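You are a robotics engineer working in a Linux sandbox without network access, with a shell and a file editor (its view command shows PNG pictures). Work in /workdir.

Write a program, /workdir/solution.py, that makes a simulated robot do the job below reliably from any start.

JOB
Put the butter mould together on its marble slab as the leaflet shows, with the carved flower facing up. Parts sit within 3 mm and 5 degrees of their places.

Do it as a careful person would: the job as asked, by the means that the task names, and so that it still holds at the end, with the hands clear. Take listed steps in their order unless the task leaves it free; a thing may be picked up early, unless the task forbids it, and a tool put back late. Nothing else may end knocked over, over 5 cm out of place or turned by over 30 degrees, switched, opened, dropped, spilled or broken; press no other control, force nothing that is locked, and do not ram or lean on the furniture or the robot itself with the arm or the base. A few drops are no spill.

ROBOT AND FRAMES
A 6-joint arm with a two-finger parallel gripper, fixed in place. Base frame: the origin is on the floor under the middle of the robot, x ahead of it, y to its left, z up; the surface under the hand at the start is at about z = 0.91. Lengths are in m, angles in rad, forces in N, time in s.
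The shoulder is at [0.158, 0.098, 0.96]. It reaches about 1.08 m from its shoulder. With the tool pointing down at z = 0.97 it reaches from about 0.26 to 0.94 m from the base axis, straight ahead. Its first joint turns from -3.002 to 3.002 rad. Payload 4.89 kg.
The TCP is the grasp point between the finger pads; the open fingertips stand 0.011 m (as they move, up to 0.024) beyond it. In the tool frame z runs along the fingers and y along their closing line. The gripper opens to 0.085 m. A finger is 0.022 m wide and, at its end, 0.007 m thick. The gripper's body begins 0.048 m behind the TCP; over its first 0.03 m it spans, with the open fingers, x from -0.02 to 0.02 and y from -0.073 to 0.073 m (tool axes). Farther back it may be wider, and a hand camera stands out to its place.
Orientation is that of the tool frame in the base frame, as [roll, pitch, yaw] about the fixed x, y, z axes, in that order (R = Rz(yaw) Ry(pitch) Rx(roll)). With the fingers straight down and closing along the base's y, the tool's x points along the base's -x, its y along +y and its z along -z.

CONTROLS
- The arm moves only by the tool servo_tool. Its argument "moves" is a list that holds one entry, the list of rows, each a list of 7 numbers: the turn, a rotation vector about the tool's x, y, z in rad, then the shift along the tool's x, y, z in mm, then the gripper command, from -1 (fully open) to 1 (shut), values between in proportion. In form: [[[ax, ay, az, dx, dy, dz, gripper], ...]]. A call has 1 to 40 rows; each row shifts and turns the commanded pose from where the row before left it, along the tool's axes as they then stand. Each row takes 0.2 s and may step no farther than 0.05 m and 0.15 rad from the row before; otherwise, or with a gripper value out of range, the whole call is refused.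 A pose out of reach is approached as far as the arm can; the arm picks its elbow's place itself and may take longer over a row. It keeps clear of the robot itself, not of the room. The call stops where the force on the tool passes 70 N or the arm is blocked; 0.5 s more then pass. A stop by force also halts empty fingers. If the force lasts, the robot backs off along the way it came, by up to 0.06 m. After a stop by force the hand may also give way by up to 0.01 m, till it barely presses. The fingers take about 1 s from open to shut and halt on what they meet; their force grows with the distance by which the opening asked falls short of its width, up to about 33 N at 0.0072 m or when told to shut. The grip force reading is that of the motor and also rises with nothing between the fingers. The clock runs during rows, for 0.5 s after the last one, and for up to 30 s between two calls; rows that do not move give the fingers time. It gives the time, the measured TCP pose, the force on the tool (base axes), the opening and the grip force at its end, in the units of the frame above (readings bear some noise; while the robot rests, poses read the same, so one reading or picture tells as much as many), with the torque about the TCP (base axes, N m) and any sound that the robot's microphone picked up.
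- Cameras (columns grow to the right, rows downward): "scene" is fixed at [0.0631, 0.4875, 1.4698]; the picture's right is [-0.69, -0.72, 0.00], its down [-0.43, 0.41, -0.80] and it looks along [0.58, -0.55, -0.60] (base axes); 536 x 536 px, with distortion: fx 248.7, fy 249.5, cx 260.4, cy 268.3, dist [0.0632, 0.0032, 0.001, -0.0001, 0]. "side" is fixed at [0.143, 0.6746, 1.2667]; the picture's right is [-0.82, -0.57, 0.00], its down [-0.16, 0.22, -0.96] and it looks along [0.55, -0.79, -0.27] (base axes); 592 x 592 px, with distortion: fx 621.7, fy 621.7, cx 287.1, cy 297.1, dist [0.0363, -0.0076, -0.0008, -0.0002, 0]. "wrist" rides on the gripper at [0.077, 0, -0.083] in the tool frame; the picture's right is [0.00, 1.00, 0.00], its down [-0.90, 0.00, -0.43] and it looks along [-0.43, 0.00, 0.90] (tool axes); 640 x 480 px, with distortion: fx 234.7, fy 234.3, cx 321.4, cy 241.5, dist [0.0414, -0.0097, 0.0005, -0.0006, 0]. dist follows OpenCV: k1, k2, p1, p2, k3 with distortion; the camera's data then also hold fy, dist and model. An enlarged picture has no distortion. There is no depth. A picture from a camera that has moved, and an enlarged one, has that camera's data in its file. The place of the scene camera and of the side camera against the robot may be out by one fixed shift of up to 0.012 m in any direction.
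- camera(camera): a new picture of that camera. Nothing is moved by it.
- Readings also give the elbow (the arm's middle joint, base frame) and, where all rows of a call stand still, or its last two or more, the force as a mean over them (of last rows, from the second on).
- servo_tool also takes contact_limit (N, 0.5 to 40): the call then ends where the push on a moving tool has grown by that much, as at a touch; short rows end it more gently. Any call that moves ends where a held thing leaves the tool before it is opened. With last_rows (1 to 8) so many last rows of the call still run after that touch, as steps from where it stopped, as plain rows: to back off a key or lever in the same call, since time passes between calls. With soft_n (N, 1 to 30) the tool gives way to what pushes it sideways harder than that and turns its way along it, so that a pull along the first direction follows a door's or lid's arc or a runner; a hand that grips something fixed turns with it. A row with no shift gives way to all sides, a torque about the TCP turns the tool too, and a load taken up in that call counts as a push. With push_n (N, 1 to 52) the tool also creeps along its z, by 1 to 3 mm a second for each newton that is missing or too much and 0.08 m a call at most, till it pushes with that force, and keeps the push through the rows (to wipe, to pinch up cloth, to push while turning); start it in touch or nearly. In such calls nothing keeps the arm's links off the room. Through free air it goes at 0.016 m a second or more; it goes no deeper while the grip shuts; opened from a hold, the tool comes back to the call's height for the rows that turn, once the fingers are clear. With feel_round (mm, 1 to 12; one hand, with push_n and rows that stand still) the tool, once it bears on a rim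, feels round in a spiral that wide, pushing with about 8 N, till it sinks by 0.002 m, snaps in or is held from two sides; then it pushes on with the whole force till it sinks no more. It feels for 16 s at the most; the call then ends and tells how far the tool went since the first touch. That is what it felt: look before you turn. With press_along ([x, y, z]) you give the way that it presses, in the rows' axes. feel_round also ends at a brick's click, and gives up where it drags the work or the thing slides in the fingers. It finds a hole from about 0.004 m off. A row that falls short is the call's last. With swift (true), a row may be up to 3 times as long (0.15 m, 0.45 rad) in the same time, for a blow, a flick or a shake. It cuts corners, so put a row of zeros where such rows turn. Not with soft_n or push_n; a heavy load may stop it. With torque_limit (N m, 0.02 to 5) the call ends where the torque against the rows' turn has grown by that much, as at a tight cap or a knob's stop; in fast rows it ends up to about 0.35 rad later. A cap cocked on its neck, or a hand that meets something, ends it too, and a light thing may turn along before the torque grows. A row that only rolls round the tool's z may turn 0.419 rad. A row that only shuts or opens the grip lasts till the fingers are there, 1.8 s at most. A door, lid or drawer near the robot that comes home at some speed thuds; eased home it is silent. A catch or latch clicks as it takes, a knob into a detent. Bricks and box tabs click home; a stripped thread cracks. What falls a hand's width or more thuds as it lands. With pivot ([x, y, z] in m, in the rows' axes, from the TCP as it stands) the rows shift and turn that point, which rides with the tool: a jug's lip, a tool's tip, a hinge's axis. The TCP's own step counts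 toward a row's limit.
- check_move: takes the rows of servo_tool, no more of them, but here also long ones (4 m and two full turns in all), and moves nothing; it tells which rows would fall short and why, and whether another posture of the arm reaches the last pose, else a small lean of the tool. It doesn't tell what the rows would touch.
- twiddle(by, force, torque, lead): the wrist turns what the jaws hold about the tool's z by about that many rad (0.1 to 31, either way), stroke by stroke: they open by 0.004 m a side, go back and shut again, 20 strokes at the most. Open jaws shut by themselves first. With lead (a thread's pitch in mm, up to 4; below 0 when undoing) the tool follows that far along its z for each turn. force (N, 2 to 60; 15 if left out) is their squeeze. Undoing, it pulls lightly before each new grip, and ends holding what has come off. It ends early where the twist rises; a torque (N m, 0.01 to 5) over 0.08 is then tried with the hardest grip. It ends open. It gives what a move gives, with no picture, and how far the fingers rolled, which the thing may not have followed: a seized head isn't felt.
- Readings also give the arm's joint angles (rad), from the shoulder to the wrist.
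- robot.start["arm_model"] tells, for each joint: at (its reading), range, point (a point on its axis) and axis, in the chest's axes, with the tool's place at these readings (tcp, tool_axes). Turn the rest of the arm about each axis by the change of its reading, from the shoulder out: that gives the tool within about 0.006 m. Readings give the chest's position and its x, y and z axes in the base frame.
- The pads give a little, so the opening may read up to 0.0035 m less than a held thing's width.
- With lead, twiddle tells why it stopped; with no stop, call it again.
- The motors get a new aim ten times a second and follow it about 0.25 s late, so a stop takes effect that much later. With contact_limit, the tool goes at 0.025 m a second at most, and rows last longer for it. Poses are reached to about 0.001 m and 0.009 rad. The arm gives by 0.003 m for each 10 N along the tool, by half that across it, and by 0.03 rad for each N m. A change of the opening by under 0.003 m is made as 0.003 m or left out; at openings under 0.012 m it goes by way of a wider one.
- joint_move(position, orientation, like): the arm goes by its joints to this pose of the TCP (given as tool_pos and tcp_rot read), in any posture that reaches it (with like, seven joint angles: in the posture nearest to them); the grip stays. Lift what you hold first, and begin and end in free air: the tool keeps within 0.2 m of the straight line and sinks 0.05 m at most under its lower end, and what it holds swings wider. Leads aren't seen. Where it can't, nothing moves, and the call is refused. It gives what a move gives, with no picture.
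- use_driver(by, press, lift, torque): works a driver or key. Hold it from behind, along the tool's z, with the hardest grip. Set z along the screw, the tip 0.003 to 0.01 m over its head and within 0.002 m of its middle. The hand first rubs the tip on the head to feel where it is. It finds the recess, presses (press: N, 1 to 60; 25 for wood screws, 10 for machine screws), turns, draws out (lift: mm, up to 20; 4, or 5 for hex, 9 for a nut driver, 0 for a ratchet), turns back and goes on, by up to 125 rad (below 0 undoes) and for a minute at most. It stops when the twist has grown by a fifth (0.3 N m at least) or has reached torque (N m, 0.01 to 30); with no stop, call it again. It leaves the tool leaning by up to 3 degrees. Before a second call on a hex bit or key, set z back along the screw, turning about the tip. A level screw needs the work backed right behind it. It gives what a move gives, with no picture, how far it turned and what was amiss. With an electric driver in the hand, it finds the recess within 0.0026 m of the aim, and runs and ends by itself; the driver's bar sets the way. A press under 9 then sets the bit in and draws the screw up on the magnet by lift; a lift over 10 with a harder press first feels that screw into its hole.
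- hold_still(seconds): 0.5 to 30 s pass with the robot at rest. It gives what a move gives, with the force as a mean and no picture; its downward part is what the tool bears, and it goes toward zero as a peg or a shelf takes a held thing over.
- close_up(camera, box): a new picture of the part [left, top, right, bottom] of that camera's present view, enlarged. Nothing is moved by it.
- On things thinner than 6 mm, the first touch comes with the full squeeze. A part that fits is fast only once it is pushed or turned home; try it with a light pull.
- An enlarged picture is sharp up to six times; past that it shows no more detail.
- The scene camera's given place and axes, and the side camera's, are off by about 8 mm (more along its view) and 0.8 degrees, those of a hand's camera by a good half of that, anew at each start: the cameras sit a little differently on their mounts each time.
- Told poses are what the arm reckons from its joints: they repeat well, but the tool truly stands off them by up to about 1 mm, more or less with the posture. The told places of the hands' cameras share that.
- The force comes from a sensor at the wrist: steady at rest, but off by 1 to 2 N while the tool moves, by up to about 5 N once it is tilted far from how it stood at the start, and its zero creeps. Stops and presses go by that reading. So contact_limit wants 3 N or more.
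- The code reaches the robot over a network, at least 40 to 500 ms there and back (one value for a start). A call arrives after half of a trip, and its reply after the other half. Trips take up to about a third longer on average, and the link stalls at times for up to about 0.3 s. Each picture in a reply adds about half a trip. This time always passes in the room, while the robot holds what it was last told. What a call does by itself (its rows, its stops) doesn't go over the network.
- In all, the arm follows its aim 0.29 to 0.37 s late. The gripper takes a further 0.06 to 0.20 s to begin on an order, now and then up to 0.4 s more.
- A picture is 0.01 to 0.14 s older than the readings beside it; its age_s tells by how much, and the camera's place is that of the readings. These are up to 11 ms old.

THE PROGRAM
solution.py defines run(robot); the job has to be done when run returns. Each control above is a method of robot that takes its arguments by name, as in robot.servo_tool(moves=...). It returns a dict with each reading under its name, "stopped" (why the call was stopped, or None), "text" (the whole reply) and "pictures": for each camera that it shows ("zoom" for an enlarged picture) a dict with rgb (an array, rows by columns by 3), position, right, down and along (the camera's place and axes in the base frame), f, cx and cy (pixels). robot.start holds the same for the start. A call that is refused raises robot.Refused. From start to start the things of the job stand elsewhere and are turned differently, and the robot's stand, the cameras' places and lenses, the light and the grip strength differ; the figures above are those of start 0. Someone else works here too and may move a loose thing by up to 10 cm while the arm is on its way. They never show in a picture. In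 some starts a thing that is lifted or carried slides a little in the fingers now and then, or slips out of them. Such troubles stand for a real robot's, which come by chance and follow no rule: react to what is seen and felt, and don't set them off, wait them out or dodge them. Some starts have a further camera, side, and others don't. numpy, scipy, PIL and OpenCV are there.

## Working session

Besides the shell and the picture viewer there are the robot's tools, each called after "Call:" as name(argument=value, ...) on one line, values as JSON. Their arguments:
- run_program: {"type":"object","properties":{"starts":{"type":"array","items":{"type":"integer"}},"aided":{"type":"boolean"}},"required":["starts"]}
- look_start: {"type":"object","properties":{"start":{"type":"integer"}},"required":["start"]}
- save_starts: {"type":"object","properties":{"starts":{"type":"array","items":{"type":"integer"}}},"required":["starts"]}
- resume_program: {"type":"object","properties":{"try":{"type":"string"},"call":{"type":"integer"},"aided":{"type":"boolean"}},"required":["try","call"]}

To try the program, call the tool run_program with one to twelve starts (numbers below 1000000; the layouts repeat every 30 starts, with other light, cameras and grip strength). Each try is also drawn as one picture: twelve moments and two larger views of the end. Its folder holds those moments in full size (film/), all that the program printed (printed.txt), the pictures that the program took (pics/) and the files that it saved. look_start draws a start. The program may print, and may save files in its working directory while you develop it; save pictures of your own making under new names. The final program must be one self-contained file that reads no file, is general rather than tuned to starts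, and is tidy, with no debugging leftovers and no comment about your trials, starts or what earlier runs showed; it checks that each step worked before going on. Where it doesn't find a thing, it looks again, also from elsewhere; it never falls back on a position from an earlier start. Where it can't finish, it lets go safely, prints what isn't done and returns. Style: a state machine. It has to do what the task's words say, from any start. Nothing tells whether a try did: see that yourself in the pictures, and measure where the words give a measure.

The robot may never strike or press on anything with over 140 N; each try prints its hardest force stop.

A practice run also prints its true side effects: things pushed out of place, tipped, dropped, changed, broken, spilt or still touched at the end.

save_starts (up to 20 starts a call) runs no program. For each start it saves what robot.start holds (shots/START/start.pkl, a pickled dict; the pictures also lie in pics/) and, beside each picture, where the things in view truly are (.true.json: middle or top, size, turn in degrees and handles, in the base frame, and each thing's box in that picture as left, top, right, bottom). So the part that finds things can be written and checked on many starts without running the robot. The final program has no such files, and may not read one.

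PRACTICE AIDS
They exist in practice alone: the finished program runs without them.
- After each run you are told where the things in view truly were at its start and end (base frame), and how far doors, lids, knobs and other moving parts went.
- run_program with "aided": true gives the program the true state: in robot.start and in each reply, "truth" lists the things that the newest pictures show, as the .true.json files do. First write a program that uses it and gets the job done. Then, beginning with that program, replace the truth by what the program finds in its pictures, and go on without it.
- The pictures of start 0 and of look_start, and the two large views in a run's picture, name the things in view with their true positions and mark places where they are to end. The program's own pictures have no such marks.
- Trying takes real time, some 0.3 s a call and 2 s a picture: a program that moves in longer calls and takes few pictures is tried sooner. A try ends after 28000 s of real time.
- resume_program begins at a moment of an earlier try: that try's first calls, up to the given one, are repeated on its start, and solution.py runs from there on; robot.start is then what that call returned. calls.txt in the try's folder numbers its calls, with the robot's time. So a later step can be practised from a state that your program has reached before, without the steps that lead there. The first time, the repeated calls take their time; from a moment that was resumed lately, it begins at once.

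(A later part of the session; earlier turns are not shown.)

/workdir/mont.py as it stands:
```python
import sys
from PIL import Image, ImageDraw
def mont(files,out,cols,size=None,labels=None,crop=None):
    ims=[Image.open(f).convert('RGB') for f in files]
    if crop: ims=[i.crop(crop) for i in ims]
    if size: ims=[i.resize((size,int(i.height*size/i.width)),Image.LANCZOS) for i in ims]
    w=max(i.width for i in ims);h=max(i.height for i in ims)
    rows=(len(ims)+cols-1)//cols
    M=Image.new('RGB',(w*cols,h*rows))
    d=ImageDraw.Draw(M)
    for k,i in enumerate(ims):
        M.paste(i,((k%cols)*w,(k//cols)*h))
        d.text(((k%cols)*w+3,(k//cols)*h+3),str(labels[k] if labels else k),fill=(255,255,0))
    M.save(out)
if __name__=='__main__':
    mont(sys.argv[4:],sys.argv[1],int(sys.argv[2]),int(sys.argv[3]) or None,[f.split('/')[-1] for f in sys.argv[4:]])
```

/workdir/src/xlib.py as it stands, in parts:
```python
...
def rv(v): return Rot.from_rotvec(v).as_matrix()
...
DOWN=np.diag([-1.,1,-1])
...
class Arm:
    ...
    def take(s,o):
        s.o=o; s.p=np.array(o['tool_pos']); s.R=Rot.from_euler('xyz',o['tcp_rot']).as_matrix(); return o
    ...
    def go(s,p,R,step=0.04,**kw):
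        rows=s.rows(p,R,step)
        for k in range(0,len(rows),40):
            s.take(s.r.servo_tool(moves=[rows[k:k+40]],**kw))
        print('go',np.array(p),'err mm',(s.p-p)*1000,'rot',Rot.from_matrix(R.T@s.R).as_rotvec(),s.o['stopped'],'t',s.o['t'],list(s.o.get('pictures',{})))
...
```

Call:
run_program(starts=[0], aided=true)

```text
start 0: the program ran to its end; ended at 70 s after 64 calls; force stops 0; side effects: none; picture: runs/005_start0/film.png
truly, at the start (base frame, m): marble slab middle [0.599, -0.151, 0.928], turned -32.0 degrees; long mould wall middle [0.91, -0.039, 0.953], turned -179.0 degrees; short mould wall middle [0.905, 0.06, 0.953], turned -90.0 degrees; long mould wall middle [0.78, 0.134, 0.943], turned -104.0 degrees; short mould wall middle [0.905, 0.0, 0.953], turned -90.0 degrees; carved flower block middle [0.604, 0.298, 0.929], turned -87.0 degrees; mould collar middle [0.629, 0.083, 0.928], turned -33.0 degrees; butter presser middle [0.686, 0.301, 0.962], turned -87.0 degrees; bread bin lid middle [0.91, -0.36, 1.119], turned 90.0 degrees; dog treat middle [0.689, -0.564, 0.928], turned -90.0 degrees; dog treat middle [0.637, -0.591, 0.928], turned -90.0 degrees
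truly, at the end (base frame, m): marble slab middle [0.599, -0.151, 0.928], turned -32.0 degrees; long mould wall middle [0.91, -0.039, 0.953], turned -179.0 degrees; short mould wall middle [0.905, 0.06, 0.953], turned -90.0 degrees; long mould wall middle [0.78, 0.134, 0.943], turned -104.0 degrees; short mould wall middle [0.905, 0.0, 0.953], turned -90.0 degrees; carved flower block middle [0.604, 0.298, 0.929], turned -87.0 degrees; mould collar middle [0.629, 0.083, 0.928], turned -33.0 degrees; butter presser middle [0.686, 0.301, 0.962], turned -87.0 degrees; butter wall board middle [0.905, -0.05, 0.921], turned -90.0 degrees; bread bin middle [0.91, -0.36, 1.002], turned 90.0 degrees; butter print board middle [0.649, 0.202, 0.915], turned -87.0 degrees; bread bin lid middle [0.91, -0.36, 1.119], turned 90.0 degrees; dog treat middle [0.689, -0.564, 0.928], turned -90.0 degrees; dog treat middle [0.637, -0.591, 0.928], turned -90.0 degrees
[0.6003, -0.1538, 1.0206], 'tcp_rot': [-3.14, -0.001, 3.138], 'wrist_force': [0.1, -0.1, 0.4], 'mean force': [0.08, -0.17, 0.39], 'wrist_torque': [0.02, 0.02, 0.01], 'width': 0.0852, 'grip_force': 0.1, 'joint angles': [-0.518, 0.169, 0.0, 1.705, 1.873, 1.573, -0.515], 'elbow': [0.125, -0.0289, 1.3791], 'chest position': [-0.0, -0.0001, 0.9601], 'chest axes': [[1.0, 0.0, 0.0], [0.0, 1.0, 0.0], [0.0, 0.0, 1.0]], 'truth': [{'name': 'marble slab', 'centre': [0.599, -0.151, 0.928], 'size': [0.19, 0.13, 0.036], 'yaw': -32.0, 'tilt': 0, 'foot_top_z': [0.91, 0.946]}, {'name': 'long mould wall', 'centre': [0.91, -0.039, 0.953], 'size': [0.136, 0.017, 0.066], 'yaw': -179.0, 'tilt': 0, 'foot_top_z': [0.92, 0.986]}, {'name': 'short mould wall', 'centre': [0.905, 0.06, 0.953], 'size': [0.01, 0.061, 0.066], 'yaw': -90.0, 'tilt': 0, 'foot_top_z':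 [0.92, 0.986]}, {'name': 'long mould wall', 'centre': [0.78, 0.134, 0.943], 'size': [0.136, 0.017, 0.066], 'yaw': -104.0, 'tilt': 0, 'foot_top_z': [0.91, 0.976]}, {'name': 'short mould wall', 'centre': [0.905, 0.0, 0.953], 'size': [0.01, 0.061, 0.066], 'yaw': -90.0, 'tilt': 0, 'foot_top_z': [0.92, 0.986]}, {'name': 'carved flower block', 'centre': [0.604, 0.298, 0.929], 'size': [0.098, 0.05, 0.018], 'yaw': -87.0, 'tilt': 0, 'foot_top_z': [0.92, 0.938]}, {'name': 'mould collar', 'centre': [0.629, 0.083, 0.928], 'size': [0.162, 0.102, 0.016], 'yaw': -33.0, 'tilt': 0, 'foot_top_z': [0.92, 0.936]}, {'name': 'butter presser', 'centre': [0.686, 0.301, 0.962], 'size': [0.097, 0.049, 0.084], 'yaw': -87.0, 'tilt': 0, 'foot_top_z': [0.92, 1.004]}, {'name': 'butter wall board', 'centre': [0.905, -0.05, 0.921], 'size': [0.28, 0.14, 0.022], 'yaw': -90.0, 'tilt': 0, 'foot_top_z': [0.91, 0.932]}, {'name': 'bread bin', 'centre': [0.91, -0.36, 1.002], 'size': [0.27, 0.29, 0.185], 'yaw': 90.0, 'tilt': 0, 'foot_top_z': [0.91, 1.095]}, {'name': 'butter print board', 'centre': [0.649, 0.202, 0.915], 'size': [0.3, 0.14, 0.01], 'yaw': -87.0, 'tilt': 0, 'foot_top_z': [0.91, 0.92]}, {'name': 'bread bin lid', 'centre': [0.91, -0.36, 1.119], 'size': [0.278, 0.298, 0.062], 'yaw': 90.0, 'tilt': 0, 'foot_top_z': [1.088, 1.15], 'handles': [[0.91, -0.36, 1.143]]}, {'name': 'dog treat', 'centre': [0.689, -0.564, 0.928], 'size': [0.022, 0.022, 0.016], 'yaw': -90.0, 'tilt': 0, 'foot_top_z': [0.92, 0.936]}, {'name': 'dog treat', 'centre': [0.637, -0.591, 0.928], 'size': [0.022, 0.022, 0.016], 'yaw': -90.0, 'tilt': 0, 'foot_top_z': [0.92, 0.936]}], 'pictures': {}}
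```

```bash
cd /workdir; cut -c1-420 runs/005_start0/printed.txt
```

```text
go [ 0.6  -0.15  1.05] err mm [ 0.   0.1 -0.3] rot [ 0.  0. -0.] None t 2.0 []
1 [0 0 0 0 0 0] -> [-0.19 -0.13  0.17 -0.91  0.6  -0.31] | reading-cam [-0.9   0.76 -0.58 -0.    1.13 -0.1 ] 3.9 [-0.2, 0.0, 0.3]
1 [0 0 0 0 0 0] -> [-0.1  -0.   -0.02 -0.    0.01 -0.  ] | reading-cam [-0.8   0.76 -0.56 -0.    1.12 -0.1 ] 5.8 [-0.1, -0.2, 0.0]
3 [0 0 0 0 0 0] -> [ 0.  0. -0.  0.  0.  0.] | reading-cam [-0.8   0.76 -0.56 -0.    1.12 -0.1 ] 8.1 [-0.2, -0.2, 0.0]
2 [0.  0.  0.  0.2 0.  0. ] -> [ 0.  0. -0.  0.  0.  0.] | reading-cam [-0.8   0.76 -0.56 -0.    1.12 -0.1 ] 10.4 [0.0, -0.1, 0.1]
2 [0.  0.  0.  0.2 0.  0. ] -> [ 0.56  0.18 -0.41  0.92 -0.51  0.02] | reading-cam [-1.37  0.58 -0.15 -0.22  0.93 -0.11] 12.5 [0.2, -0.5, -0.1]
2 [0.  0.  0.  0.5 0.  0. ] -> [ 0.1   0.    0.02  0.   -0.01  0.  ] | reading-cam [-1.46  0.58 -0.17 -0.22  0.94 -0.11] 14.7 [0.3, -0.2, -0.1]
2 [0 0 0 1 0 0] -> [-0.14  0.13  0.4   1.41 -0.12  0.21] | reading-cam [-1.32 -1.55 -0.57  0.17  0.86 -0.22] 17.0 [0.7, 0.1, 0.7]
2 [ 0.   0.   0.  -0.2  0.   0. ] -> [-0.05 -0.   -0.02 -0.    0.01  0.1 ] | reading-cam [-1.28  0.45 -0.55  0.17  0.86 -0.22] 19.2 [0.8, 0.1, 0.7]
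2 [ 0.   0.   0.  -0.5  0.   0. ] -> [-0.47 -0.22  0.22 -0.62  0.62 -0.12] | reading-cam [-0.81  0.67 -0.77 -0.01  1.04 -0.1 ] 21.3 [0.5, -0.4, 0.1]
2 [ 0  0  0 -1  0  0] -> [ 0.23 -0.13 -0.57 -0.81 -0.48 -0.11] | reading-cam [-1.03  0.8  -0.2  -0.    0.71  0.01] 23.4 [0.5, 0.1, -0.3]
2 [0.  0.  0.  0.  0.2 0. ] -> [ 0.05  0.13  0.21 -0.69  0.78  0.11] | reading-cam [-1.09  0.67 -0.41  0.09  0.73 -0.1 ] 25.6 [-0.1, -0.1, 0.1]
2 [0.  0.  0.  0.  0.5 0. ] -> [ 0.   -0.   -0.05  0.    0.   -0.1 ] | reading-cam [-1.09  0.67 -0.36  0.09  0.73 -0.  ] 27.7 [0.0, 0.0, 0.0]
2 [ 0.   0.   0.   0.  -0.2  0. ] -> [ 0.05  0.    0.07  0.   -0.11  0.  ] | reading-cam [-1.13  0.67 -0.43  0.09  0.84 -0.  ] 29.8 [-0.1, -0.2, -0.1]
2 [ 0.   0.   0.   0.  -0.5  0. ] -> [-0.05 -0.   -0.02 -0.    0.11 -0.  ] | reading-cam [-1.09  0.67 -0.41  0.09  0.73 -0.  ] 32.0 [0.0, -0.1, 0.0]
2 [0. 0. 0. 0. 0. 0.] -> [ 0.05  0.    0.02  0.   -0.11  0.  ] | reading-cam [-1.13  0.67 -0.43  0.09  0.84 -0.  ] 34.1 [-0.1, -0.2, 0.1]
2 [0. 0. 0. 0. 0. 0.] -> [-0.24 -0.21  9.19  0.08 -0.09  0.08] | reading-cam [-0.9   0.9  -1.43  0.01  0.92 -0.09] 36.3 [0.0, -0.2, 0.2]
2 [0.   0.   0.01 0.   0.   0.  ] -> [ 0.  -0.   0.   0.  -0.  -0.1] | reading-cam [-0.9   0.9  -1.43  0.01  0.92 -0.09] 38.4 [-0.2, -0.1, 0.2]
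2 [ 0.  0. -0.  0.  0.  0.] -> [ 0.  -0.   0.  -0.   0.   0.1] | reading-cam [-0.9   0.9  -1.43  0.01  0.92 -0.09] 40.7 [-0.1, -0.1, 0.2]
2 [ 0.    0.   -0.01  0.    0.    0.  ] -> [ 0. -0.  0.  0.  0. -0.] | reading-cam [-0.9   0.9  -1.43  0.01  0.92 -0.09] 42.9 [0.0, -0.2, 0.2]
2 [0. 0. 0. 0. 0. 0.] -> [ 0.05  0.    0.    0.   -0.   -0.1 ] | reading-cam [-0.95  0.9  -1.44  0.01  0.93  0.01] 45.0 [-0.3, -0.2, 0.0]
2 [0.01 0.   0.   0.   0.   0.  ] -> [-0.05 -0.   -0.   -0.    0.    0.1 ] | reading-cam [-0.9   0.9  -1.43  0.01  0.92 -0.09] 47.0 [-0.4, -0.2, -0.1]
2 [-0.  0.  0.  0.  0.  0.] -> [ 0.05  0.    0.    0.   -0.   -0.1 ] | reading-cam [-0.95  0.9  -1.44  0.01  0.93  0.01] 49.2 [-0.2, -0.2, 0.3]
2 [-0.01  0.    0.    0.    0.    0.  ] -> [-0.05 -0.   -0.   -0.    0.   -0.  ] | reading-cam [-0.9   0.9  -1.43  0.01  0.92  0.01] 51.3 [-0.2, 0.0, 0.2]
1 [ 0  0  0  0  0 30] -> [ 0.07  0.27 -0.68 -0.01  0.02 29.62] | reading-cam [-0.97  0.64 -0.75 -0.21  0.78 -0.01] 53.3 [0.4, 0.4, -0.2]
1 [0 0 0 0 0 0] -> [ 0.    0.05  0.    0.   -0.    0.  ] | reading-cam [-0.97  0.59 -0.75 -0.11  0.88 -0.11] 55.2 [0.7, 0.1, 0.0]
3 [  0   0   0   0   0 -30] -> [  0.1   -0.13   0.23   0.63  -0.41 -30.01] | reading-cam [-1.06  0.73 -0.99 -0.1   0.7   0.  ] 57.6 [0.2, 0.1, -0.2]
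1 [0 0 0 0 0 0] -> [-0.05  0.   -0.    0.    0.   -0.  ] | reading-cam [-1.01  0.73 -0.99 -0.1   0.7   0.  ] 59.7 [0.2, 0.1, 0.0]
3 [ 0.   0.   0.1 40.   0.   0. ] -> [-0.03  0.71 91.86 39.54 -0.35  0.09] | reading-cam [-1.12 -0.73  0.15  0.25  0.93 -0.04] 62.0 [0.5, -0.1, 0.0]
3 [  0.    0.   -0.1 -40.    0.    0. ] -> [  1.12  -0.41 -95.46 -39.75  -0.41   0.02] | reading-cam [-2.09 -0.63 -0.39  0.17  1.01 -0.03] 64.4 [-0.6, -0.1, 0.1]
1 [ 0  0  0  0  0 30] -> [ 0.14 -0.4   0.31 -0.58  0.68 29.77] | reading-cam [-2.23 -0.23 -0.69 -0.3   0.95 -0.3 ] 67.2 [0.1, -0.1, 0.5]
{'stopped': None, 'text': "t: 67.2\ntool_pos: [0.6004, -0.1538, 1.0206]\ntcp_rot: [-3.14, -0.001, 3.138]\nwrist_force: [0.1, -0.1, 0.5]\nwrist_torque: [0.01, 0.02, 0.02]\nwidth: 0.0852\ngrip_force: 0.0\njoint angles: [-0.518, 0.169, 0.0, 1.703, 1.873, 1.573, -0.515]\nelbow: [0.125, -0.0289, 1.3791]\njoints allow a turn about the tool's z of: [3.491, -2.443]\nchest position: [-0.0, -0.0001, 0.9601]\nchest axes: [[1.0,
{'stopped': None, 'text': 'would fall short: row 1 (row 1: joint 3 at its end (1 is at the shoulder); short by 0.182 m and 0.0 rad; no clear posture reaches the last pose from here)', 'would fall short': 'row 1 (row 1: joint 3 at its end (1 is at the shoulder); short by 0.182 m and 0.0 rad; no clear posture reaches the last pose from here)', 'truth': [{'name': 'marble slab', 'centre': [0.599, -0.151, 0.928], 'size': 
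{'stopped': None, 'text': 't: 69.8\ntool_pos: [0.6003, -0.1538, 1.0206]\ntcp_rot: [-3.14, -0.001, 3.138]\nwrist_force: [0.1, -0.1, 0.4]\nmean force: [0.08, -0.17, 0.39]\nwrist_torque: [0.02, 0.02, 0.01]\nwidth: 0.0852\ngrip_force: 0.1\njoint angles: [-0.518, 0.169, 0.0, 1.705, 1.873, 1.573, -0.515]\nelbow: [0.125, -0.0289, 1.3791]\nchest position: [-0.0, -0.0001, 0.9601]\nchest axes: [[1.0, 0.0, 0.0], [0.0, 1.0, 0.0]
```

```bash
cd /workdir; cat src/xlib.py > solution.py; cat >> solution.py <<'E'
def tw(T): return np.r_[Rot.from_matrix(T[:3,:3]).as_rotvec()*1000,T[:3,3]*1000]
def run(robot):
    np.set_printoptions(precision=1)
    a=Arm(robot)
    a.go([0.6,-0.15,1.05],DOWN)
    def P():
        T=np.eye(4);T[:3,:3]=a.R;T[:3,3]=a.p;return T
    T0=P();C=np.eye(4)
    def step(rows,show=True,**kw):
        nonlocal C
        a.take(robot.servo_tool(moves=[[list(map(float,r))+[-1] for r in rows]],**kw))
        for r in rows:
            D=np.eye(4);D[:3,:3]=rv(r[:3]);D[:3,3]=np.array(r[3:6])/1000;C=C@D
        if show:print(tw(C),tw(np.linalg.inv(T0)@P()),'err',tw(np.linalg.inv(C)@np.linalg.inv(T0)@P()))
    z=[0]*6
    for ax,d in((3,.25),(4,.25),(2,.002)):
        print('axis',ax)
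        for s in [1]*10+[-1]*10:
            r=list(z);r[ax]=d*s;step([r,z])
    print('updown')
    for k in range(6):
        step([[0,0,0,0,0,-10],[0,0,0.001,0.2,0,10],z])
    print('slow down')
    for k in range(4):
        step([[0,0,0,0,0,-10],z]+[[0,0,0,0,0,1]]*10)
    print('wiggle')
    for k in range(6):
        step([[0,0,0.03,0,0,0],[0,0,-0.03,0.2,0,0],z])
    for k in range(6):
        step([[0,0,-0.03,0,0,0],[0,0,0.03,0,0.2,0],z])
E
```

```text
(no output)
```

Call:
run_program(starts=[0])

```text
start 0: the program ran to its end; ended at 132 s after 83 calls; force stops 0; side effects: none; picture: runs/006_start0/film.png
truly, at the start (base frame, m): marble slab middle [0.599, -0.151, 0.928], turned -32.0 degrees; long mould wall middle [0.91, -0.039, 0.953], turned -179.0 degrees; short mould wall middle [0.905, 0.06, 0.953], turned -90.0 degrees; long mould wall middle [0.78, 0.134, 0.943], turned -104.0 degrees; short mould wall middle [0.905, 0.0, 0.953], turned -90.0 degrees; carved flower block middle [0.604, 0.298, 0.929], turned -87.0 degrees; mould collar middle [0.629, 0.083, 0.928], turned -33.0 degrees; butter presser middle [0.686, 0.301, 0.962], turned -87.0 degrees; bread bin lid middle [0.91, -0.36, 1.119], turned 90.0 degrees; dog treat middle [0.689, -0.564, 0.928], turned -90.0 degrees; dog treat middle [0.637, -0.591, 0.928], turned -90.0 degrees
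truly, at the end (base frame, m): marble slab middle [0.599, -0.151, 0.928], turned -32.0 degrees; long mould wall middle [0.91, -0.039, 0.953], turned -179.0 degrees; short mould wall middle [0.905, 0.06, 0.953], turned -90.0 degrees; long mould wall middle [0.78, 0.134, 0.943], turned -104.0 degrees; short mould wall middle [0.905, 0.0, 0.953], turned -90.0 degrees; carved flower block middle [0.604, 0.298, 0.929], turned -87.0 degrees; mould collar middle [0.629, 0.083, 0.928], turned -33.0 degrees; butter presser middle [0.686, 0.301, 0.962], turned -87.0 degrees; butter wall board middle [0.905, -0.05, 0.921], turned -90.0 degrees; bread bin lid middle [0.91, -0.36, 1.119], turned 90.0 degrees; butter print board middle [0.649, 0.202, 0.915], turned -87.0 degrees; bread bin middle [0.91, -0.36, 1.002], turned 90.0 degrees; dog treat middle [0.689, -0.564, 0.928], turned -90.0 degrees
2 -0.4  0.3 -0.2] err [-2.  -1.   3.2 -0.4  0.3 -0.2]
[0. 0. 4. 0. 0. 0.] [-2.  -1.   9.2 -0.3  0.3 -0.2] err [-2.  -1.   5.2 -0.3  0.3 -0.2]
[0. 0. 2. 0. 0. 0.] [-2.  -1.   9.2 -0.3  0.3 -0.2] err [-2.  -1.   7.2 -0.3  0.3 -0.2]
[0. 0. 0. 0. 0. 0.] [-2.  -1.   0.  -0.3  0.3 -0.2] err [-2.  -1.   0.  -0.3  0.3 -0.2]
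updown
[ 0.   0.   1.   0.2 -0.   0. ] [-2.  -1.   0.   0.3 -0.7 -0.6] err [-2.  -1.  -1.   0.1 -0.7 -0.6]
[0.  0.  2.  0.4 0.  0. ] [-2.  -1.   0.   0.8 -0.  -0.7] err [-2.  -1.  -2.   0.4 -0.  -0.7]
[0.  0.  3.  0.6 0.  0. ] [-2.  -1.   0.   0.7 -0.2 -0.7] err [-2.  -1.  -3.   0.1 -0.2 -0.7]
[0.  0.  4.  0.8 0.  0. ] [-2.  -1.   8.2  0.6 -0.3 -0.7] err [-2.  -1.   4.2 -0.2 -0.3 -0.7]
[0. 0. 5. 1. 0. 0.] [-2.  -1.   8.2  0.6 -0.2 -0.4] err [-2.  -1.   3.2 -0.4 -0.2 -0.4]
[0.  0.  6.  1.2 0.  0. ] [-2.  -1.   8.2  1.2  0.4 -0.4] err [-2.  -1.   2.2  0.   0.4 -0.4]
slow down
[ 0.   0.   6.   1.2  0.  -0. ] [-2.  -1.   8.2  0.7 -0.3 -0.4] err [-2.  -1.   2.2 -0.5 -0.3 -0.4]
[ 0.   0.   6.   1.2  0.  -0. ] [-2.  -1.   8.2  0.8 -0.3 -0.6] err [-2.  -1.   2.2 -0.4 -0.3 -0.6]
[ 0.   0.   6.   1.2  0.  -0. ] [-2.  -1.   8.2  0.8 -0.3 -0.2] err [-2.  -1.   2.2 -0.4 -0.3 -0.2]
[ 0.   0.   6.   1.2  0.  -0. ] [-2.  -1.   8.2  1.  -0.3 -0.6] err [-2.  -1.   2.2 -0.2 -0.3 -0.6]
wiggle
[ 0.   0.   6.   1.4  0.  -0. ] [-2.  -1.   7.2  1.  -0.3 -0.6] err [-2.  -1.   1.2 -0.4 -0.3 -0.6]
[ 0.   0.   6.   1.6  0.  -0. ] [-2.  -1.   8.2  1.  -0.3 -0.6] err [-2.  -1.   2.2 -0.6 -0.3 -0.6]
[ 0.   0.   6.   1.8  0.  -0. ] [-2.  -1.   8.2  1.1 -0.2 -0.5] err [-2.  -1.   2.2 -0.7 -0.2 -0.5]
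[ 0.  0.  6.  2.  0. -0.] [-1.  -1.  12.2  1.2 -0.2 -0.6] err [-1.  -1.   6.2 -0.8 -0.2 -0.6]
[ 0.   0.   6.   2.2  0.  -0. ] [-1.  -1.  10.2  1.8  0.5 -0.6] err [-1.  -1.   4.2 -0.4  0.5 -0.6]
[ 0.   0.   6.   2.4  0.  -0. ] [-4.2 -1.   8.2  2.7 -0.3 -0.5] err [-4.2 -1.   2.2  0.3 -0.3 -0.5]
[ 0.   0.   6.   2.4  0.2 -0. ] [-4.2 -1.   8.2  1.8  0.4 -0.5] err [-4.2 -1.   2.2 -0.6  0.2 -0.5]
[ 0.   0.   6.   2.4  0.4 -0. ] [-3.  -1.   3.2  1.8  0.4 -0.5] err [-3.  -1.  -2.8 -0.6 -0.  -0.5]
[ 0.   0.   6.   2.4  0.6 -0. ] [-3.2 -1.   8.2  1.9  0.3 -0.6] err [-3.2 -1.   2.2 -0.5 -0.3 -0.6]
[ 0.   0.   6.   2.4  0.8 -0. ] [-3.2 -1.   8.2  1.9  0.3 -0.6] err [-3.2 -1.   2.2 -0.5 -0.5 -0.6]
[ 0.   0.   6.   2.4  1.  -0. ] [-3.2 -1.  10.2  1.9  0.3 -0.6] err [-3.2 -1.   4.2 -0.5 -0.7 -0.6]
[ 0.   0.   6.   2.4  1.2 -0. ] [-3.2 -1.   8.2  2.9  0.9 -0.6] err [-3.2 -1.   2.2  0.5 -0.3 -0.6]
```

```bash
cd /workdir; head -62 runs/006_start0/printed.txt | sed 's/  */ /g'
```

```text
go [ 0.6 -0.1 1.1] err mm [ 0. 0.1 -0.3] rot [ 0. 0. -0.] None t 2.0 []
axis 3
[0. 0. 0. 0.2 0. 0. ] [-2. -1. 0. -0.5 0.4 -0.3] err [-2. -1. 0. -0.7 0.4 -0.3]
[0. 0. 0. 0.5 0. 0. ] [-2. -1. 0. 0.2 -0.3 -0.4] err [-2. -1. 0. -0.3 -0.3 -0.4]
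[0. 0. 0. 0.8 0. 0. ] [-2. -1. 0. 0.2 -0.3 -0.3] err [-2. -1. 0. -0.5 -0.3 -0.3]
[0. 0. 0. 1. 0. 0.] [-2. -1. 0. 0.2 -0.3 -0.3] err [-2. -1. 0. -0.8 -0.3 -0.3]
[0. 0. 0. 1.2 0. 0. ] [-2. -1. 0. 1.1 0.2 -0.3] err [-2. -1. 0. -0.1 0.2 -0.3]
[0. 0. 0. 1.5 0. 0. ] [-2. -1. 0. 1.1 0.2 -0.2] err [-2. -1. 0. -0.4 0.2 -0.2]
[0. 0. 0. 1.8 0. 0. ] [-2. -1. 0. 1.1 0.2 -0.2] err [-2. -1. 0. -0.6 0.2 -0.2]
[0. 0. 0. 2. 0. 0.] [-2. -1. 0. 1.1 0.2 -0.2] err [-2. -1. 0. -0.9 0.2 -0.2]
[0. 0. 0. 2.3 0. 0. ] [-2. -1. 0. 1.8 -0.7 -0.2] err [-2. -1. 0. -0.4 -0.7 -0.2]
[0. 0. 0. 2.5 0. 0. ] [-2. -1. 0. 1.8 -0.7 -0.1] err [-2. -1. 0. -0.7 -0.7 -0.1]
[0. 0. 0. 2.3 0. 0. ] [-2. -1. 0. 1.8 -0.7 -0.2] err [-2. -1. 0. -0.4 -0.7 -0.2]
[0. 0. 0. 2. 0. 0.] [-2. -1. 0. 1.8 -0.7 -0.2] err [-2. -1. 0. -0.2 -0.7 -0.2]
[0. 0. 0. 1.8 0. 0. ] [-2. -1. 0. 1. 0.2 -0.2] err [-2. -1. 0. -0.7 0.2 -0.2]
[0. 0. 0. 1.5 0. 0. ] [-2. -1. 0. 1. 0.1 -0.3] err [-2. -1. 0. -0.5 0.1 -0.3]
[0. 0. 0. 1.2 0. 0. ] [-2. -1. 0. 1. 0.1 -0.3] err [-2. -1. 0. -0.2 0.1 -0.3]
[0. 0. 0. 1. 0. 0.] [-2. -1. 0. 1. 0.1 -0.3] err [-2. -1. 0. 0. 0.1 -0.3]
[0. 0. 0. 0.8 0. 0. ] [-2. -3. 0. 0.5 -0.3 -0.4] err [-2. -3. 0. -0.2 -0.3 -0.4]
[0. 0. 0. 0.5 0. 0. ] [-2. -1. 0. 0.2 -0.5 -0.4] err [-2. -1. 0. -0.3 -0.5 -0.4]
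[0. 0. 0. 0.2 0. 0. ] [-2. -1. 0. 0.2 -0.5 -0.4] err [-2. -1. 0. -0. -0.5 -0.4]
[0. 0. 0. 0. 0. 0.] [-2. -1. 0. 0.2 -0.5 -0.4] err [-2. -1. 0. 0.2 -0.5 -0.4]
axis 4
[0. 0. 0. 0. 0.2 0. ] [-2. -1. 0. -0.5 0.2 -0.4] err [-2. -1. 0. -0.5 -0.1 -0.4]
[0. 0. 0. 0. 0.5 0. ] [-2. -1. 0. -0.5 0.2 -0.4] err [-2. -1. 0. -0.5 -0.3 -0.4]
[0. 0. 0. 0. 0.8 0. ] [-2. -1. 0. -0.5 0.2 -0.4] err [-2. -1. 0. -0.5 -0.6 -0.4]
[0. 0. 0. 0. 1. 0.] [-2. -1. 0. -0.5 0.2 -0.4] err [-2. -1. 0. -0.5 -0.8 -0.4]
[0. 0. 0. 0. 1.2 0. ] [-2. -1. 0. 0.5 0.8 -0.3] err [-2. -1. 0. 0.5 -0.5 -0.3]
[0. 0. 0. 0. 1.5 0. ] [-2. -1. 0. 0.4 0.8 -0.3] err [-2. -1. 0. 0.4 -0.7 -0.3]
[0. 0. 0. 0. 1.8 0. ] [-2. -1. 0. -0.4 1.7 -0.3] err [-2. -1. 0. -0.4 -0.1 -0.3]
[0. 0. 0. 0. 2. 0.] [-2. -1. 0. -0.3 1.7 -0.3] err [-2. -1. 0. -0.3 -0.3 -0.3]
[0. 0. 0. 0. 2.3 0. ] [-2. -1. 0. -0.3 1.7 -0.3] err [-2. -1. 0. -0.3 -0.6 -0.3]
[0. 0. 0. 0. 2.5 0. ] [-2. -1. 0. -0.3 1.7 -0.3] err [-2. -1. 0. -0.3 -0.8 -0.3]
[0. 0. 0. 0. 2.3 0. ] [-2. -1. 0. -0.3 1.7 -0.3] err [-2. -1. 0. -0.3 -0.6 -0.3]
[0. 0. 0. 0. 2. 0.] [-2. -1. 0. -0.3 1.7 -0.3] err [-2. -1. 0. -0.3 -0.3 -0.3]
[0. 0. 0. 0. 1.8 0. ] [-2. -1. 0. -0.3 1.7 -0.3] err [-2. -1. 0. -0.3 -0.1 -0.3]
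[0. 0. 0. 0. 1.5 0. ] [-2. -1. 0. -0.3 1.7 -0.3] err [-2. -1. 0. -0.3 0.2 -0.3]
[0. 0. 0. 0. 1.2 0. ] [-2. -1. 0. 0.5 0.7 -0.2] err [-2. -1. 0. 0.5 -0.5 -0.2]
[0. 0. 0. 0. 1. 0.] [-2. -1. 0. 0.5 0.7 -0.2] err [-2. -1. 0. 0.5 -0.3 -0.2]
[0. 0. 0. 0. 0.8 0. ] [-2. -1. 0. -0.4 0.3 -0.1] err [-2. -1. 0. -0.4 -0.5 -0.1]
[0. 0. 0. 0. 0.5 0. ] [-2. -1. 0. -0.4 0.4 -0.2] err [-2. -1. 0. -0.4 -0.1 -0.2]
[0. 0. 0. 0. 0.2 0. ] [-2. -1. 0. -0.4 0.4 -0.2] err [-2. -1. 0. -0.4 0.1 -0.2]
[0. 0. 0. 0. 0. 0.] [-2. -1. 0. -0.4 0.4 -0.2] err [-2. -1. 0. -0.4 0.4 -0.2]
axis 2
[0. 0. 2. 0. 0. 0.] [-2. -1. 0. -0.4 0.4 -0.2] err [-2. -1. -2. -0.4 0.4 -0.2]
[0. 0. 4. 0. 0. 0.] [-2. -1. 8.2 -0.4 0.3 -0.2] err [-2. -1. 4.2 -0.4 0.3 -0.2]
[0. 0. 6. 0. 0. 0.] [-2. -1. 8.2 -0.4 0.4 -0.2] err [-2. -1. 2.2 -0.4 0.4 -0.2]
[0. 0. 8. 0. 0. 0.] [-2. -1. 8.2 -0.4 0.4 -0.2] err [-2. -1. 0.2 -0.4 0.4 -0.2]
[ 0. 0. 10. 0. 0. 0.] [-2. -1. 8.2 -0.4 0.4 -0.2] err [-2. -1. -1.8 -0.4 0.4 -0.2]
[ 0. 0. 12. 0. 0. 0.] [-2. -1. 8.2 -0.3 0.3 -0.2] err [-2. -1. -3.8 -0.3 0.3 -0.2]
[ 0. 0. 14. 0. 0. 0.] [-2. -1. 17.2 -0.4 0.3 -0.2] err [-2. -0.9 3.2 -0.4 0.3 -0.2]
[ 0. 0. 16. 0. 0. 0.] [-2. -1. 17.2 -0.3 0.3 -0.2] err [-2.1 -0.9 1.2 -0.3 0.3 -0.2]
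[ 0. 0. 18. 0. 0. 0.] [-2. -1. 17.2 -0.3 0.3 -0.2] err [-2.1 -0.9 -0.8 -0.3 0.3 -0.2]
[ 0. 0. 20. 0. 0. 0.] [-2. -1. 17.2 -0.4 0.3 -0.2] err [-2.1 -0.9 -2.8 -0.4 0.3 -0.2]
[ 0. 0. 18. 0. 0. 0.] [-2. -1. 17.2 -0.3 0.3 -0.2] err [-2.1 -0.9 -0.8 -0.3 0.3 -0.2]
[ 0. 0. 16. 0. 0. 0.] [-2. -1. 17.2 -0.3 0.3 -0.2] err [-2.1 -0.9 1.2 -0.3 0.3 -0.2]
[ 0. 0. 14. 0. 0. 0.] [-2. -1. 17.2 -0.3 0.3 -0.2] err [-2. -0.9 3.2 -0.3 0.3 -0.2]
[ 0. 0. 12. 0. 0. 0.] [-2. -1. 17.2 -0.3 0.3 -0.2] err [-2. -0.9 5.2 -0.3 0.3 -0.2]
[ 0. 0. 10. 0. 0. 0.] [-2. -1. 17.2 -0.4 0.3 -0.2] err [-2. -0.9 7.2 -0.4 0.3 -0.2]
[0. 0. 8. 0. 0. 0.] [-2. -1. 9.2 -0.3 0.3 -0.2] err [-2. -1. 1.2 -0.3 0.3 -0.2]
[0. 0. 6. 0. 0. 0.] [-2. -1. 9.2 -0.4 0.3 -0.2] err [-2. -1. 3.2 -0.4 0.3 -0.2]
[0. 0. 4. 0. 0. 0.] [-2. -1. 9.2 -0.3 0.3 -0.2] err [-2. -1. 5.2 -0.3 0.3 -0.2]
```

```bash
cd /workdir; python3 - <<'E'
import pickle,numpy as np
from scipy.spatial.transform import Rotation as Ro
np.set_printoptions(precision=3,suppress=True)
d=pickle.load(open('shots/2/start.pkl','rb'))
print(d['arm_model']); print(Ro.from_euler('xyz',d['tcp_rot']).as_matrix())
E
cat > src/a_base.py <<'E'
import cv2
import numpy as np
from scipy import ndimage
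from scipy.optimize import least_squares
from scipy.spatial.transform import Rotation

MM = 0.001
DEG = np.pi / 180
X, Y, Z = np.eye(3)
inv = np.linalg.inv
norm = np.linalg.norm


# ---------------------------------------------------------------- poses (4 x 4 matrices)

def pose(place=(0, 0, 0), axes=np.eye(3)):
    T = np.eye(4)
    T[:3, :3], T[:3, 3] = axes, place
    return T


def shift(vector):
    return pose(vector)


def turn(vector):
    return pose(axes=cv2.Rodrigues(np.asarray(vector, float))[0])


def from_six(six):
    return shift(six[:3]) @ turn(six[3:6])


def to_six(T):
    return np.r_[T[:3, 3], Rotation.from_matrix(T[:3, :3]).as_rotvec()]


def apply(T, points):
    return points @ T[:3, :3].T + T[:3, 3]


def apart(A, B):
    """Distance and angle between two poses."""
    six = to_six(inv(A) @ B)
    return norm(six[:3]), norm(six[3:])


def blend(A, B, share):
    return A @ from_six(share * to_six(inv(A) @ B))


DOWN = turn(np.pi * Y)
E
cat > src/c_arm.py <<'E'


# ---------------------------------------------------------------- the arm

class Trouble(Exception):
    """A step did not work out; the state machine decides how to go on."""


class Kinematics:
    """The arm's joints, from the model that the robot gives."""

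    MARGINS = np.array([0.1, 0.1, 0.3, 0.15, 0.1, 0.1])

    def __init__(self, start):
        model = start["arm_model"]
        self.used = norm(model["axis"], axis=1) > 0.5
        self.axes, self.points, self.zero, self.limits = (
            np.array(model[key])[self.used] for key in ("axis", "point", "at", "range"))
        self.chest = pose(start["chest position"], np.transpose(start["chest axes"]))
        self.tool = pose(model["tcp"], Rotation.from_matrix(np.transpose(model["tool_axes"])).as_matrix())

    def forward(self, joints):
        """The tool's pose, and each joint's axis and a point on it."""
        T, axes, points = self.chest, [], []
        for axis, point, angle in zip(self.axes, self.points, joints - self.zero):
            axes.append(T[:3, :3] @ axis)
            points.append(apply(T, point))
            T = T @ shift(point) @ turn(axis * angle) @ shift(-point)
        return T @ self.tool, np.array(axes), np.array(points)

    def solve(self, goal, joints):
        """Joint angles for a tool pose, well inside their ranges, or None."""
        joints = joints.copy()
        for _ in range(40):
            T, axes, points = self.forward(joints)
            error = np.r_[goal[:3, 3] - T[:3, 3], to_six(goal @ inv(T))[3:]]
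            if norm(error) < 2e-4:
                joints[-1] = (joints[-1] + np.pi) % (2 * np.pi) - np.pi
                room = np.minimum(joints - self.limits[:, 0], self.limits[:, 1] - joints)
                return joints if (room > self.MARGINS).all() and np.sin(joints[4]) > 0.35 else None
            J = np.c_[np.cross(axes, T[:3, 3] - points), axes].T
            step = np.linalg.solve(J.T @ J + 1e-4 * np.eye(6), J.T @ error)
            joints += step / max(1, np.abs(step[:-1]).max() / 0.3)
        return None


class Arm:
    """Moves the tool along lists of poses and keeps the newest readings."""

    def __init__(self, robot):
        self.robot = robot
        self.kinematics = Kinematics(robot.start)
        self.note(robot.start)
        self.aim = self.pose
        self.opening = self.width

    def note(self, reply):
        self.reply = reply
        self.pose = pose(reply["tool_pos"], Rotation.from_euler("xyz", reply["tcp_rot"]).as_matrix())
        self.joints = np.array(reply["joint angles"])[self.kinematics.used]
        self.width = reply["width"]
        self.force = np.array(reply.get("mean force", reply["wrist_force"]))

    def follow(self, poses, **options):
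        """Runs one row for each pose; tells whether all of them ran."""
        grip = float(np.clip(1 - 2 * self.opening / 0.085, -1, 1))
        for first in range(0, len(poses), 40):
            rows = []
            for T in poses[first:first + 40]:
                six = to_six(inv(self.aim) @ T)
                rows.append([*six[3:].tolist(), *(six[:3] / MM).tolist(), grip])
                self.aim = T
            self.note(self.robot.servo_tool(moves=[rows], **options))
            if self.reply["stopped"] or "out of reach" in self.reply["text"]:
                self.aim = self.pose
                return False
        return True

    @staticmethod
    def line(start, goal, step):
        distance, angle = apart(start, goal)
        count = int(max(distance / step, angle / 0.12)) + 1
        return [blend(start, goal, (k + 1) / count) for k in range(count)]

    def slide(self, goal, step=0.02, **options):
        return self.follow(self.line(self.aim, goal, step) + [goal], **options)

    def sweep(self, start, start_joints, goal, goal_joints, step):
        """Poses along a straight line, turned the way that the joints' ranges allow."""
        distance = norm(goal[:3, 3] - start[:3, 3])
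        count = int(1.3 * max(distance / step, np.abs(goal_joints - start_joints).sum() / 0.2)) + 2
        shares = np.linspace(0, 1, count + 1)
        shares = 0.5 * shares + 0.25 * (1 - np.cos(np.pi * shares))
        turned = [self.kinematics.forward(start_joints + s * (goal_joints - start_joints))[0] for s in shares]
        first, last = inv(turned[0]) @ start, inv(turned[-1]) @ goal
        return [pose((1 - s) * start[:3, 3] + s * goal[:3, 3], (T @ blend(first, last, s))[:3, :3])
                for s, T in zip(shares[1:], turned[1:])]

    def swing(self, goal, step=0.04):
        joints = self.kinematics.solve(goal, self.joints)
        if joints is None:
            return False
        poses, last = [], self.aim
        for T in self.sweep(self.aim, self.joints, goal, joints, step):
            poses += self.line(last, T, 0.045)
            last = T
        return self.follow(poses + [goal])

    def set_fingers(self, opening, rows=3):
        self.opening = opening
        self.follow([self.aim] * rows)
E
cat > src/x_survey.py <<'E'

import pickle
np.set_printoptions(precision=4,suppress=True,linewidth=200)
def run(robot):
    a=Arm(robot); shots=[]
    def snap(name,box=None):
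        o=robot.close_up(camera='wrist',box=box) if box else robot.camera(camera='wrist')
        shots.append(dict(name=name,pic=o['pictures']['zoom' if box else 'wrist'],tool=a.pose,width=a.width,truth=o.get('truth')))
    a.opening=0.085
    up=max(0,1.2-a.pose[2,3])
    ok=a.slide(shift(up*Z)@a.aim,0.04); print('up',ok,a.pose[:3,3],a.reply['stopped'],a.joints)
    if not ok: print(a.reply['text'])
    for x,y,yaw in((.5,-.28,0),(.5,0,0),(.5,.28,0),(.74,.2,-90),(.78,-.02,0),(.72,-.2,90)):
        g=shift([x,y,1.22])@turn(yaw*DEG*Z)@DOWN
        ok=a.swing(g); print(ok,to_six(inv(g)@a.pose)*1000,a.joints,a.reply['t'])
        snap('survey')
    truth={}
    for s in shots:
        for t in s['truth']: truth[(t['name'],tuple(t['centre']))]=t
    slab=[t for t in truth.values() if t['name']=='marble slab'][0]
    c=np.array(slab['centre'][:2]+[0.938])
    for yaw,pitch in((0,0),(100,15),(-100,15),(0,25)):
        R=turn(yaw*DEG*Z)@DOWN@turn(pitch*DEG*Y)
        g=shift(c)@R@shift(-(np.array([0.077,0,-0.083])+0.27*np.array([-.43,0,.903])))
        ok=a.swing(g); print(ok,to_six(inv(g)@a.pose)*1000,a.joints,a.reply['t'])
        snap('slab',[160,120,480,360])
    pickle.dump(shots,open('shots.pkl','wb'))
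E
cat src/a_base.py src/c_arm.py src/x_survey.py > solution.py
```

```text
{'at': [0.00908, -0.49882, 0.0, 2.61607, 1.74079, 1.61286, 0.0], 'range': [[-2.96706, 2.96706], [-1.65806, 1.95477], [0.0, 0.0], [0.03491, 2.86234], [-1.15192, 4.76475], [-2.96706, 2.96706], [-3.05433, 3.05433]], 'point': [[0.06, 0.0, 0.0], [0.0588, 0.138, 0.0], [0.0588, 0.138, 0.0], [-0.1434, 0.0052, 0.3732], [0.1915, 0.0082, 0.1695], [0.1904, 0.1352, 0.1695], [0.2467, 0.1315, 0.0398]], 'axis': [[0.0, 0.0, 1.0], [-0.009, 1.0, 0.0], [0.0, 0.0, 0.0], [-0.009, 1.0, 0.0], [0.009, -1.0, 0.0], [-0.9299, -0.0084, 0.3676], [-0.3669, -0.0454, -0.9292]], 'slides': [False, False, False, False, False, False, False], 'tcp': [0.1946, 0.125, -0.0921], 'tool_axes': [[-0.9299, -0.0084, 0.3676], [-0.0245, 0.9989, -0.0391], [-0.3669, -0.0454, -0.9292]]}
[[-0.93  -0.024 -0.367]
 [-0.008  0.999 -0.045]
 [ 0.368 -0.039 -0.929]]
```

Call:
run_program(starts=[2,3], aided=true)

```text
start 2: the program ran to its end; ended at 63 s after 22 calls; force stops 0; side effects: none; picture: runs/007_start2/film.png
truly, at the start (base frame, m): marble slab middle [0.53, -0.27, 0.928], turned -84.0 degrees; long mould wall middle [0.603, -0.109, 0.943], turned 17.0 degrees; short mould wall middle [0.795, 0.005, 0.953], turned -89.0 degrees; long mould wall middle [0.793, -0.101, 0.953], turned -176.0 degrees; short mould wall middle [0.797, -0.055, 0.953], turned -89.0 degrees; carved flower block middle [0.53, 0.265, 0.929], turned -80.0 degrees; mould collar middle [0.497, 0.063, 0.925], turned -21.0 degrees; butter presser middle [0.61, 0.28, 0.962], turned -80.0 degrees; butter print board middle [0.587, 0.177, 0.915], turned -80.0 degrees
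truly, at the end (base frame, m): marble slab middle [0.53, -0.27, 0.928], turned -84.0 degrees; long mould wall middle [0.603, -0.109, 0.943], turned 17.0 degrees; short mould wall middle [0.795, 0.005, 0.953], turned -89.0 degrees; long mould wall middle [0.793, -0.101, 0.953], turned -176.0 degrees; short mould wall middle [0.797, -0.055, 0.953], turned -89.0 degrees; carved flower block middle [0.53, 0.265, 0.929], turned -80.0 degrees; mould collar middle [0.497, 0.063, 0.925], turned -21.0 degrees; butter presser middle [0.61, 0.28, 0.962], turned -80.0 degrees; bread bin lid middle [0.81, -0.41, 1.119], turned 90.0 degrees; bread bin middle [0.81, -0.41, 1.002], turned 90.0 degrees; butter wall board middle [0.798, -0.105, 0.921], turned -89.0 degrees; dog treat middle [0.589, -0.614, 0.928], turned -90.0 degrees; yellow cone middle [0.703, -0.611, 0.945], turned -90.0 degrees; dog treat middle [0.537, -0.641, 0.928], turned -90.0 degrees; dog treat middle [0.641, -0.641, 0.928], turned -90.0 degrees; dog treat middle [0.589, -0.668, 0.928], turned -90.0 degrees
truly, parts that move: spice carousel turntable turns from 0 (shut) to 360 (open) degrees: 0 at the start, 0 to 0 on the way, 0 at the end
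up True [0.1942 0.1253 1.2003] None [ 0.01  -0.579  1.768  0.813  1.613  0.002]
True [ 0.5     0.5    -0.3     1.5919  1.0013  1.5919] [-0.826  0.045  1.326  1.372  1.573 -0.824] 8.5
True [ 0.6     1.2    -0.6     1.5919  1.0013  1.5919] [-0.305 -0.152  1.51   1.358  1.574 -0.304] 12.3
True [ 0.8     1.1    -0.2     1.5919  1.0013  1.5919] [0.311 0.049 1.323 1.368 1.573 0.312] 16.2
True [ 1.3    -0.4    -0.8     3.5926 -0.0093 -5.2037] [0.098 0.583 0.6   1.18  1.569 1.663] 21.9
True [ 0.2     1.     -1.1    -3.5927  0.0029 -1.5927] [-0.215  0.627  0.527  1.154  1.567 -0.216] 26.8
True [-1.3     0.5    -1.      1.5927 -0.003  -3.7963] [-0.489  0.506  0.724  1.232  1.571 -2.061] 31.9
True [ 0.4     0.3    -0.39    1.5932  1.9995 -0.5942] [-0.826  0.002  1.681  1.682  1.574 -0.824] 38.3
True [-1.0578  0.5916 -1.5772  0.9185 -1.7997 -1.2201] [-0.689 -0.005  1.745  1.941  1.737 -2.454] 44.6
True [ 1.9993 -0.3421 -0.6545  2.0779  0.199  -5.541 ] [-0.867  0.145  1.491  1.466  1.372  0.857] 56.4
True [ 0.4947  1.9    -1.2393 -2.0716  1.6735 -3.2518] [-0.621  0.393  1.168  1.197  1.819 -0.578] 62.1

start 3: the program ran to its end; ended at 56 s after 22 calls; force stops 0; side effects: none; picture: runs/007_start3/film.png
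truly, at the start (base frame, m): marble slab middle [0.451, -0.185, 0.928], turned 11.0 degrees; long mould wall middle [0.641, -0.128, 0.951], turned 15.0 degrees; short mould wall middle [0.737, -0.025, 0.953], turned -94.0 degrees; long mould wall middle [0.612, -0.28, 0.924], turned 148.0 degrees; short mould wall middle [0.733, -0.085, 0.953], turned -94.0 degrees; carved flower block middle [0.45, 0.19, 0.929], turned -90.0 degrees; mould collar middle [0.459, 0.02, 0.928], turned 143.0 degrees; butter presser middle [0.532, 0.191, 0.962], turned -90.0 degrees; butter print board middle [0.491, 0.093, 0.915], turned -90.0 degrees
truly, at the end (base frame, m): marble slab middle [0.451, -0.185, 0.928], turned 11.0 degrees; long mould wall middle [0.641, -0.128, 0.951], turned 15.0 degrees; short mould wall middle [0.737, -0.025, 0.953], turned -94.0 degrees; long mould wall middle [0.612, -0.28, 0.924], turned 148.0 degrees; short mould wall middle [0.733, -0.085, 0.953], turned -94.0 degrees; carved flower block middle [0.45, 0.19, 0.929], turned -90.0 degrees; mould collar middle [0.459, 0.02, 0.928], turned 143.0 degrees; butter presser middle [0.532, 0.191, 0.962], turned -90.0 degrees; butter wall board middle [0.729, -0.134, 0.921], turned -94.0 degrees; butter print board middle [0.491, 0.093, 0.915], turned -90.0 degrees; bread bin lid middle [0.81, -0.46, 1.119], turned 90.0 degrees; bread bin middle [0.81, -0.46, 1.002], turned 90.0 degrees
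truly, parts that move: spice carousel turntable turns from 0 (shut) to 360 (open) degrees: 0 at the start, 0 to 0 on the way, 0 at the end
up True [0.4854 0.2885 1.2299] None [0.333 0.033 1.314 1.347 1.571 0.332]
True [-0.1     0.4     0.      0.4073  0.0001  0.5927] [-0.826  0.047  1.325  1.372  1.571 -0.826] 6.0
True [ 0.4     0.4    -0.1     0.4073  0.0001  0.5927] [-0.309 -0.154  1.513  1.36   1.571 -0.309] 9.4
True [0.6    0.6    0.2    0.4073 0.0001 0.5927] [0.309 0.045 1.326 1.372 1.571 0.309] 12.9
True [ 0.2     0.      0.      1.5933  0.999  -1.2045] [0.096 0.579 0.607 1.185 1.569 1.665] 18.2
True [-0.1     0.5    -0.1     1.5895  4.0013  1.5895] [-0.213  0.632  0.52   1.148  1.573 -0.213] 22.7
True [-0.1    -0.4     0.3    -1.5923 -3.0002  0.2013] [-0.49   0.511  0.717  1.227  1.569 -2.061] 27.4
True [ 0.1    -0.1     0.81    5.5911 -2.0044 -1.5871] [-0.826 -0.281  1.925  1.649  1.574 -0.827] 33.9
True [-0.4656 -0.2543 -0.0726  2.6288 -1.7929  3.6134] [-0.649 -0.267  1.972  1.899  1.744 -2.409] 39.9
True [ 0.6821  0.5383  0.5455  2.044   2.1993 -1.6787] [-0.881 -0.129  1.77   1.466  1.372  0.845] 51.1
True [ 0.0904  0.9     0.3376  4.9205 -1.3283  1.4476] [-0.579  0.131  1.506  1.269  1.806 -0.534] 56.2
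```

```bash
cd /workdir; python3 mont.py v/a.png 3 0 runs/007_start3/pics/0[012][1-9]_wrist.png runs/007_start3/pics/0[12]0_wrist.png runs/007_start3/pics/*zoom.png 2>&1 | tail -1; ls runs/007_start3/pics | grep png;  python3 mont.py v/a.png 3 0 $(ls runs/007_start3/pics/*png | grep -v 000_ | head -9)
```

```text
FileNotFoundError: [Errno 2] No such file or directory: 'runs/007_start3/pics/0[12]0_wrist.png'
000_scene.png
000_side.png
000_wrist.png
004_wrist.png
006_wrist.png
009_wrist.png
012_wrist.png
014_wrist.png
017_wrist.png
020_zoom.png
023_zoom.png
027_zoom.png
030_zoom.png
```

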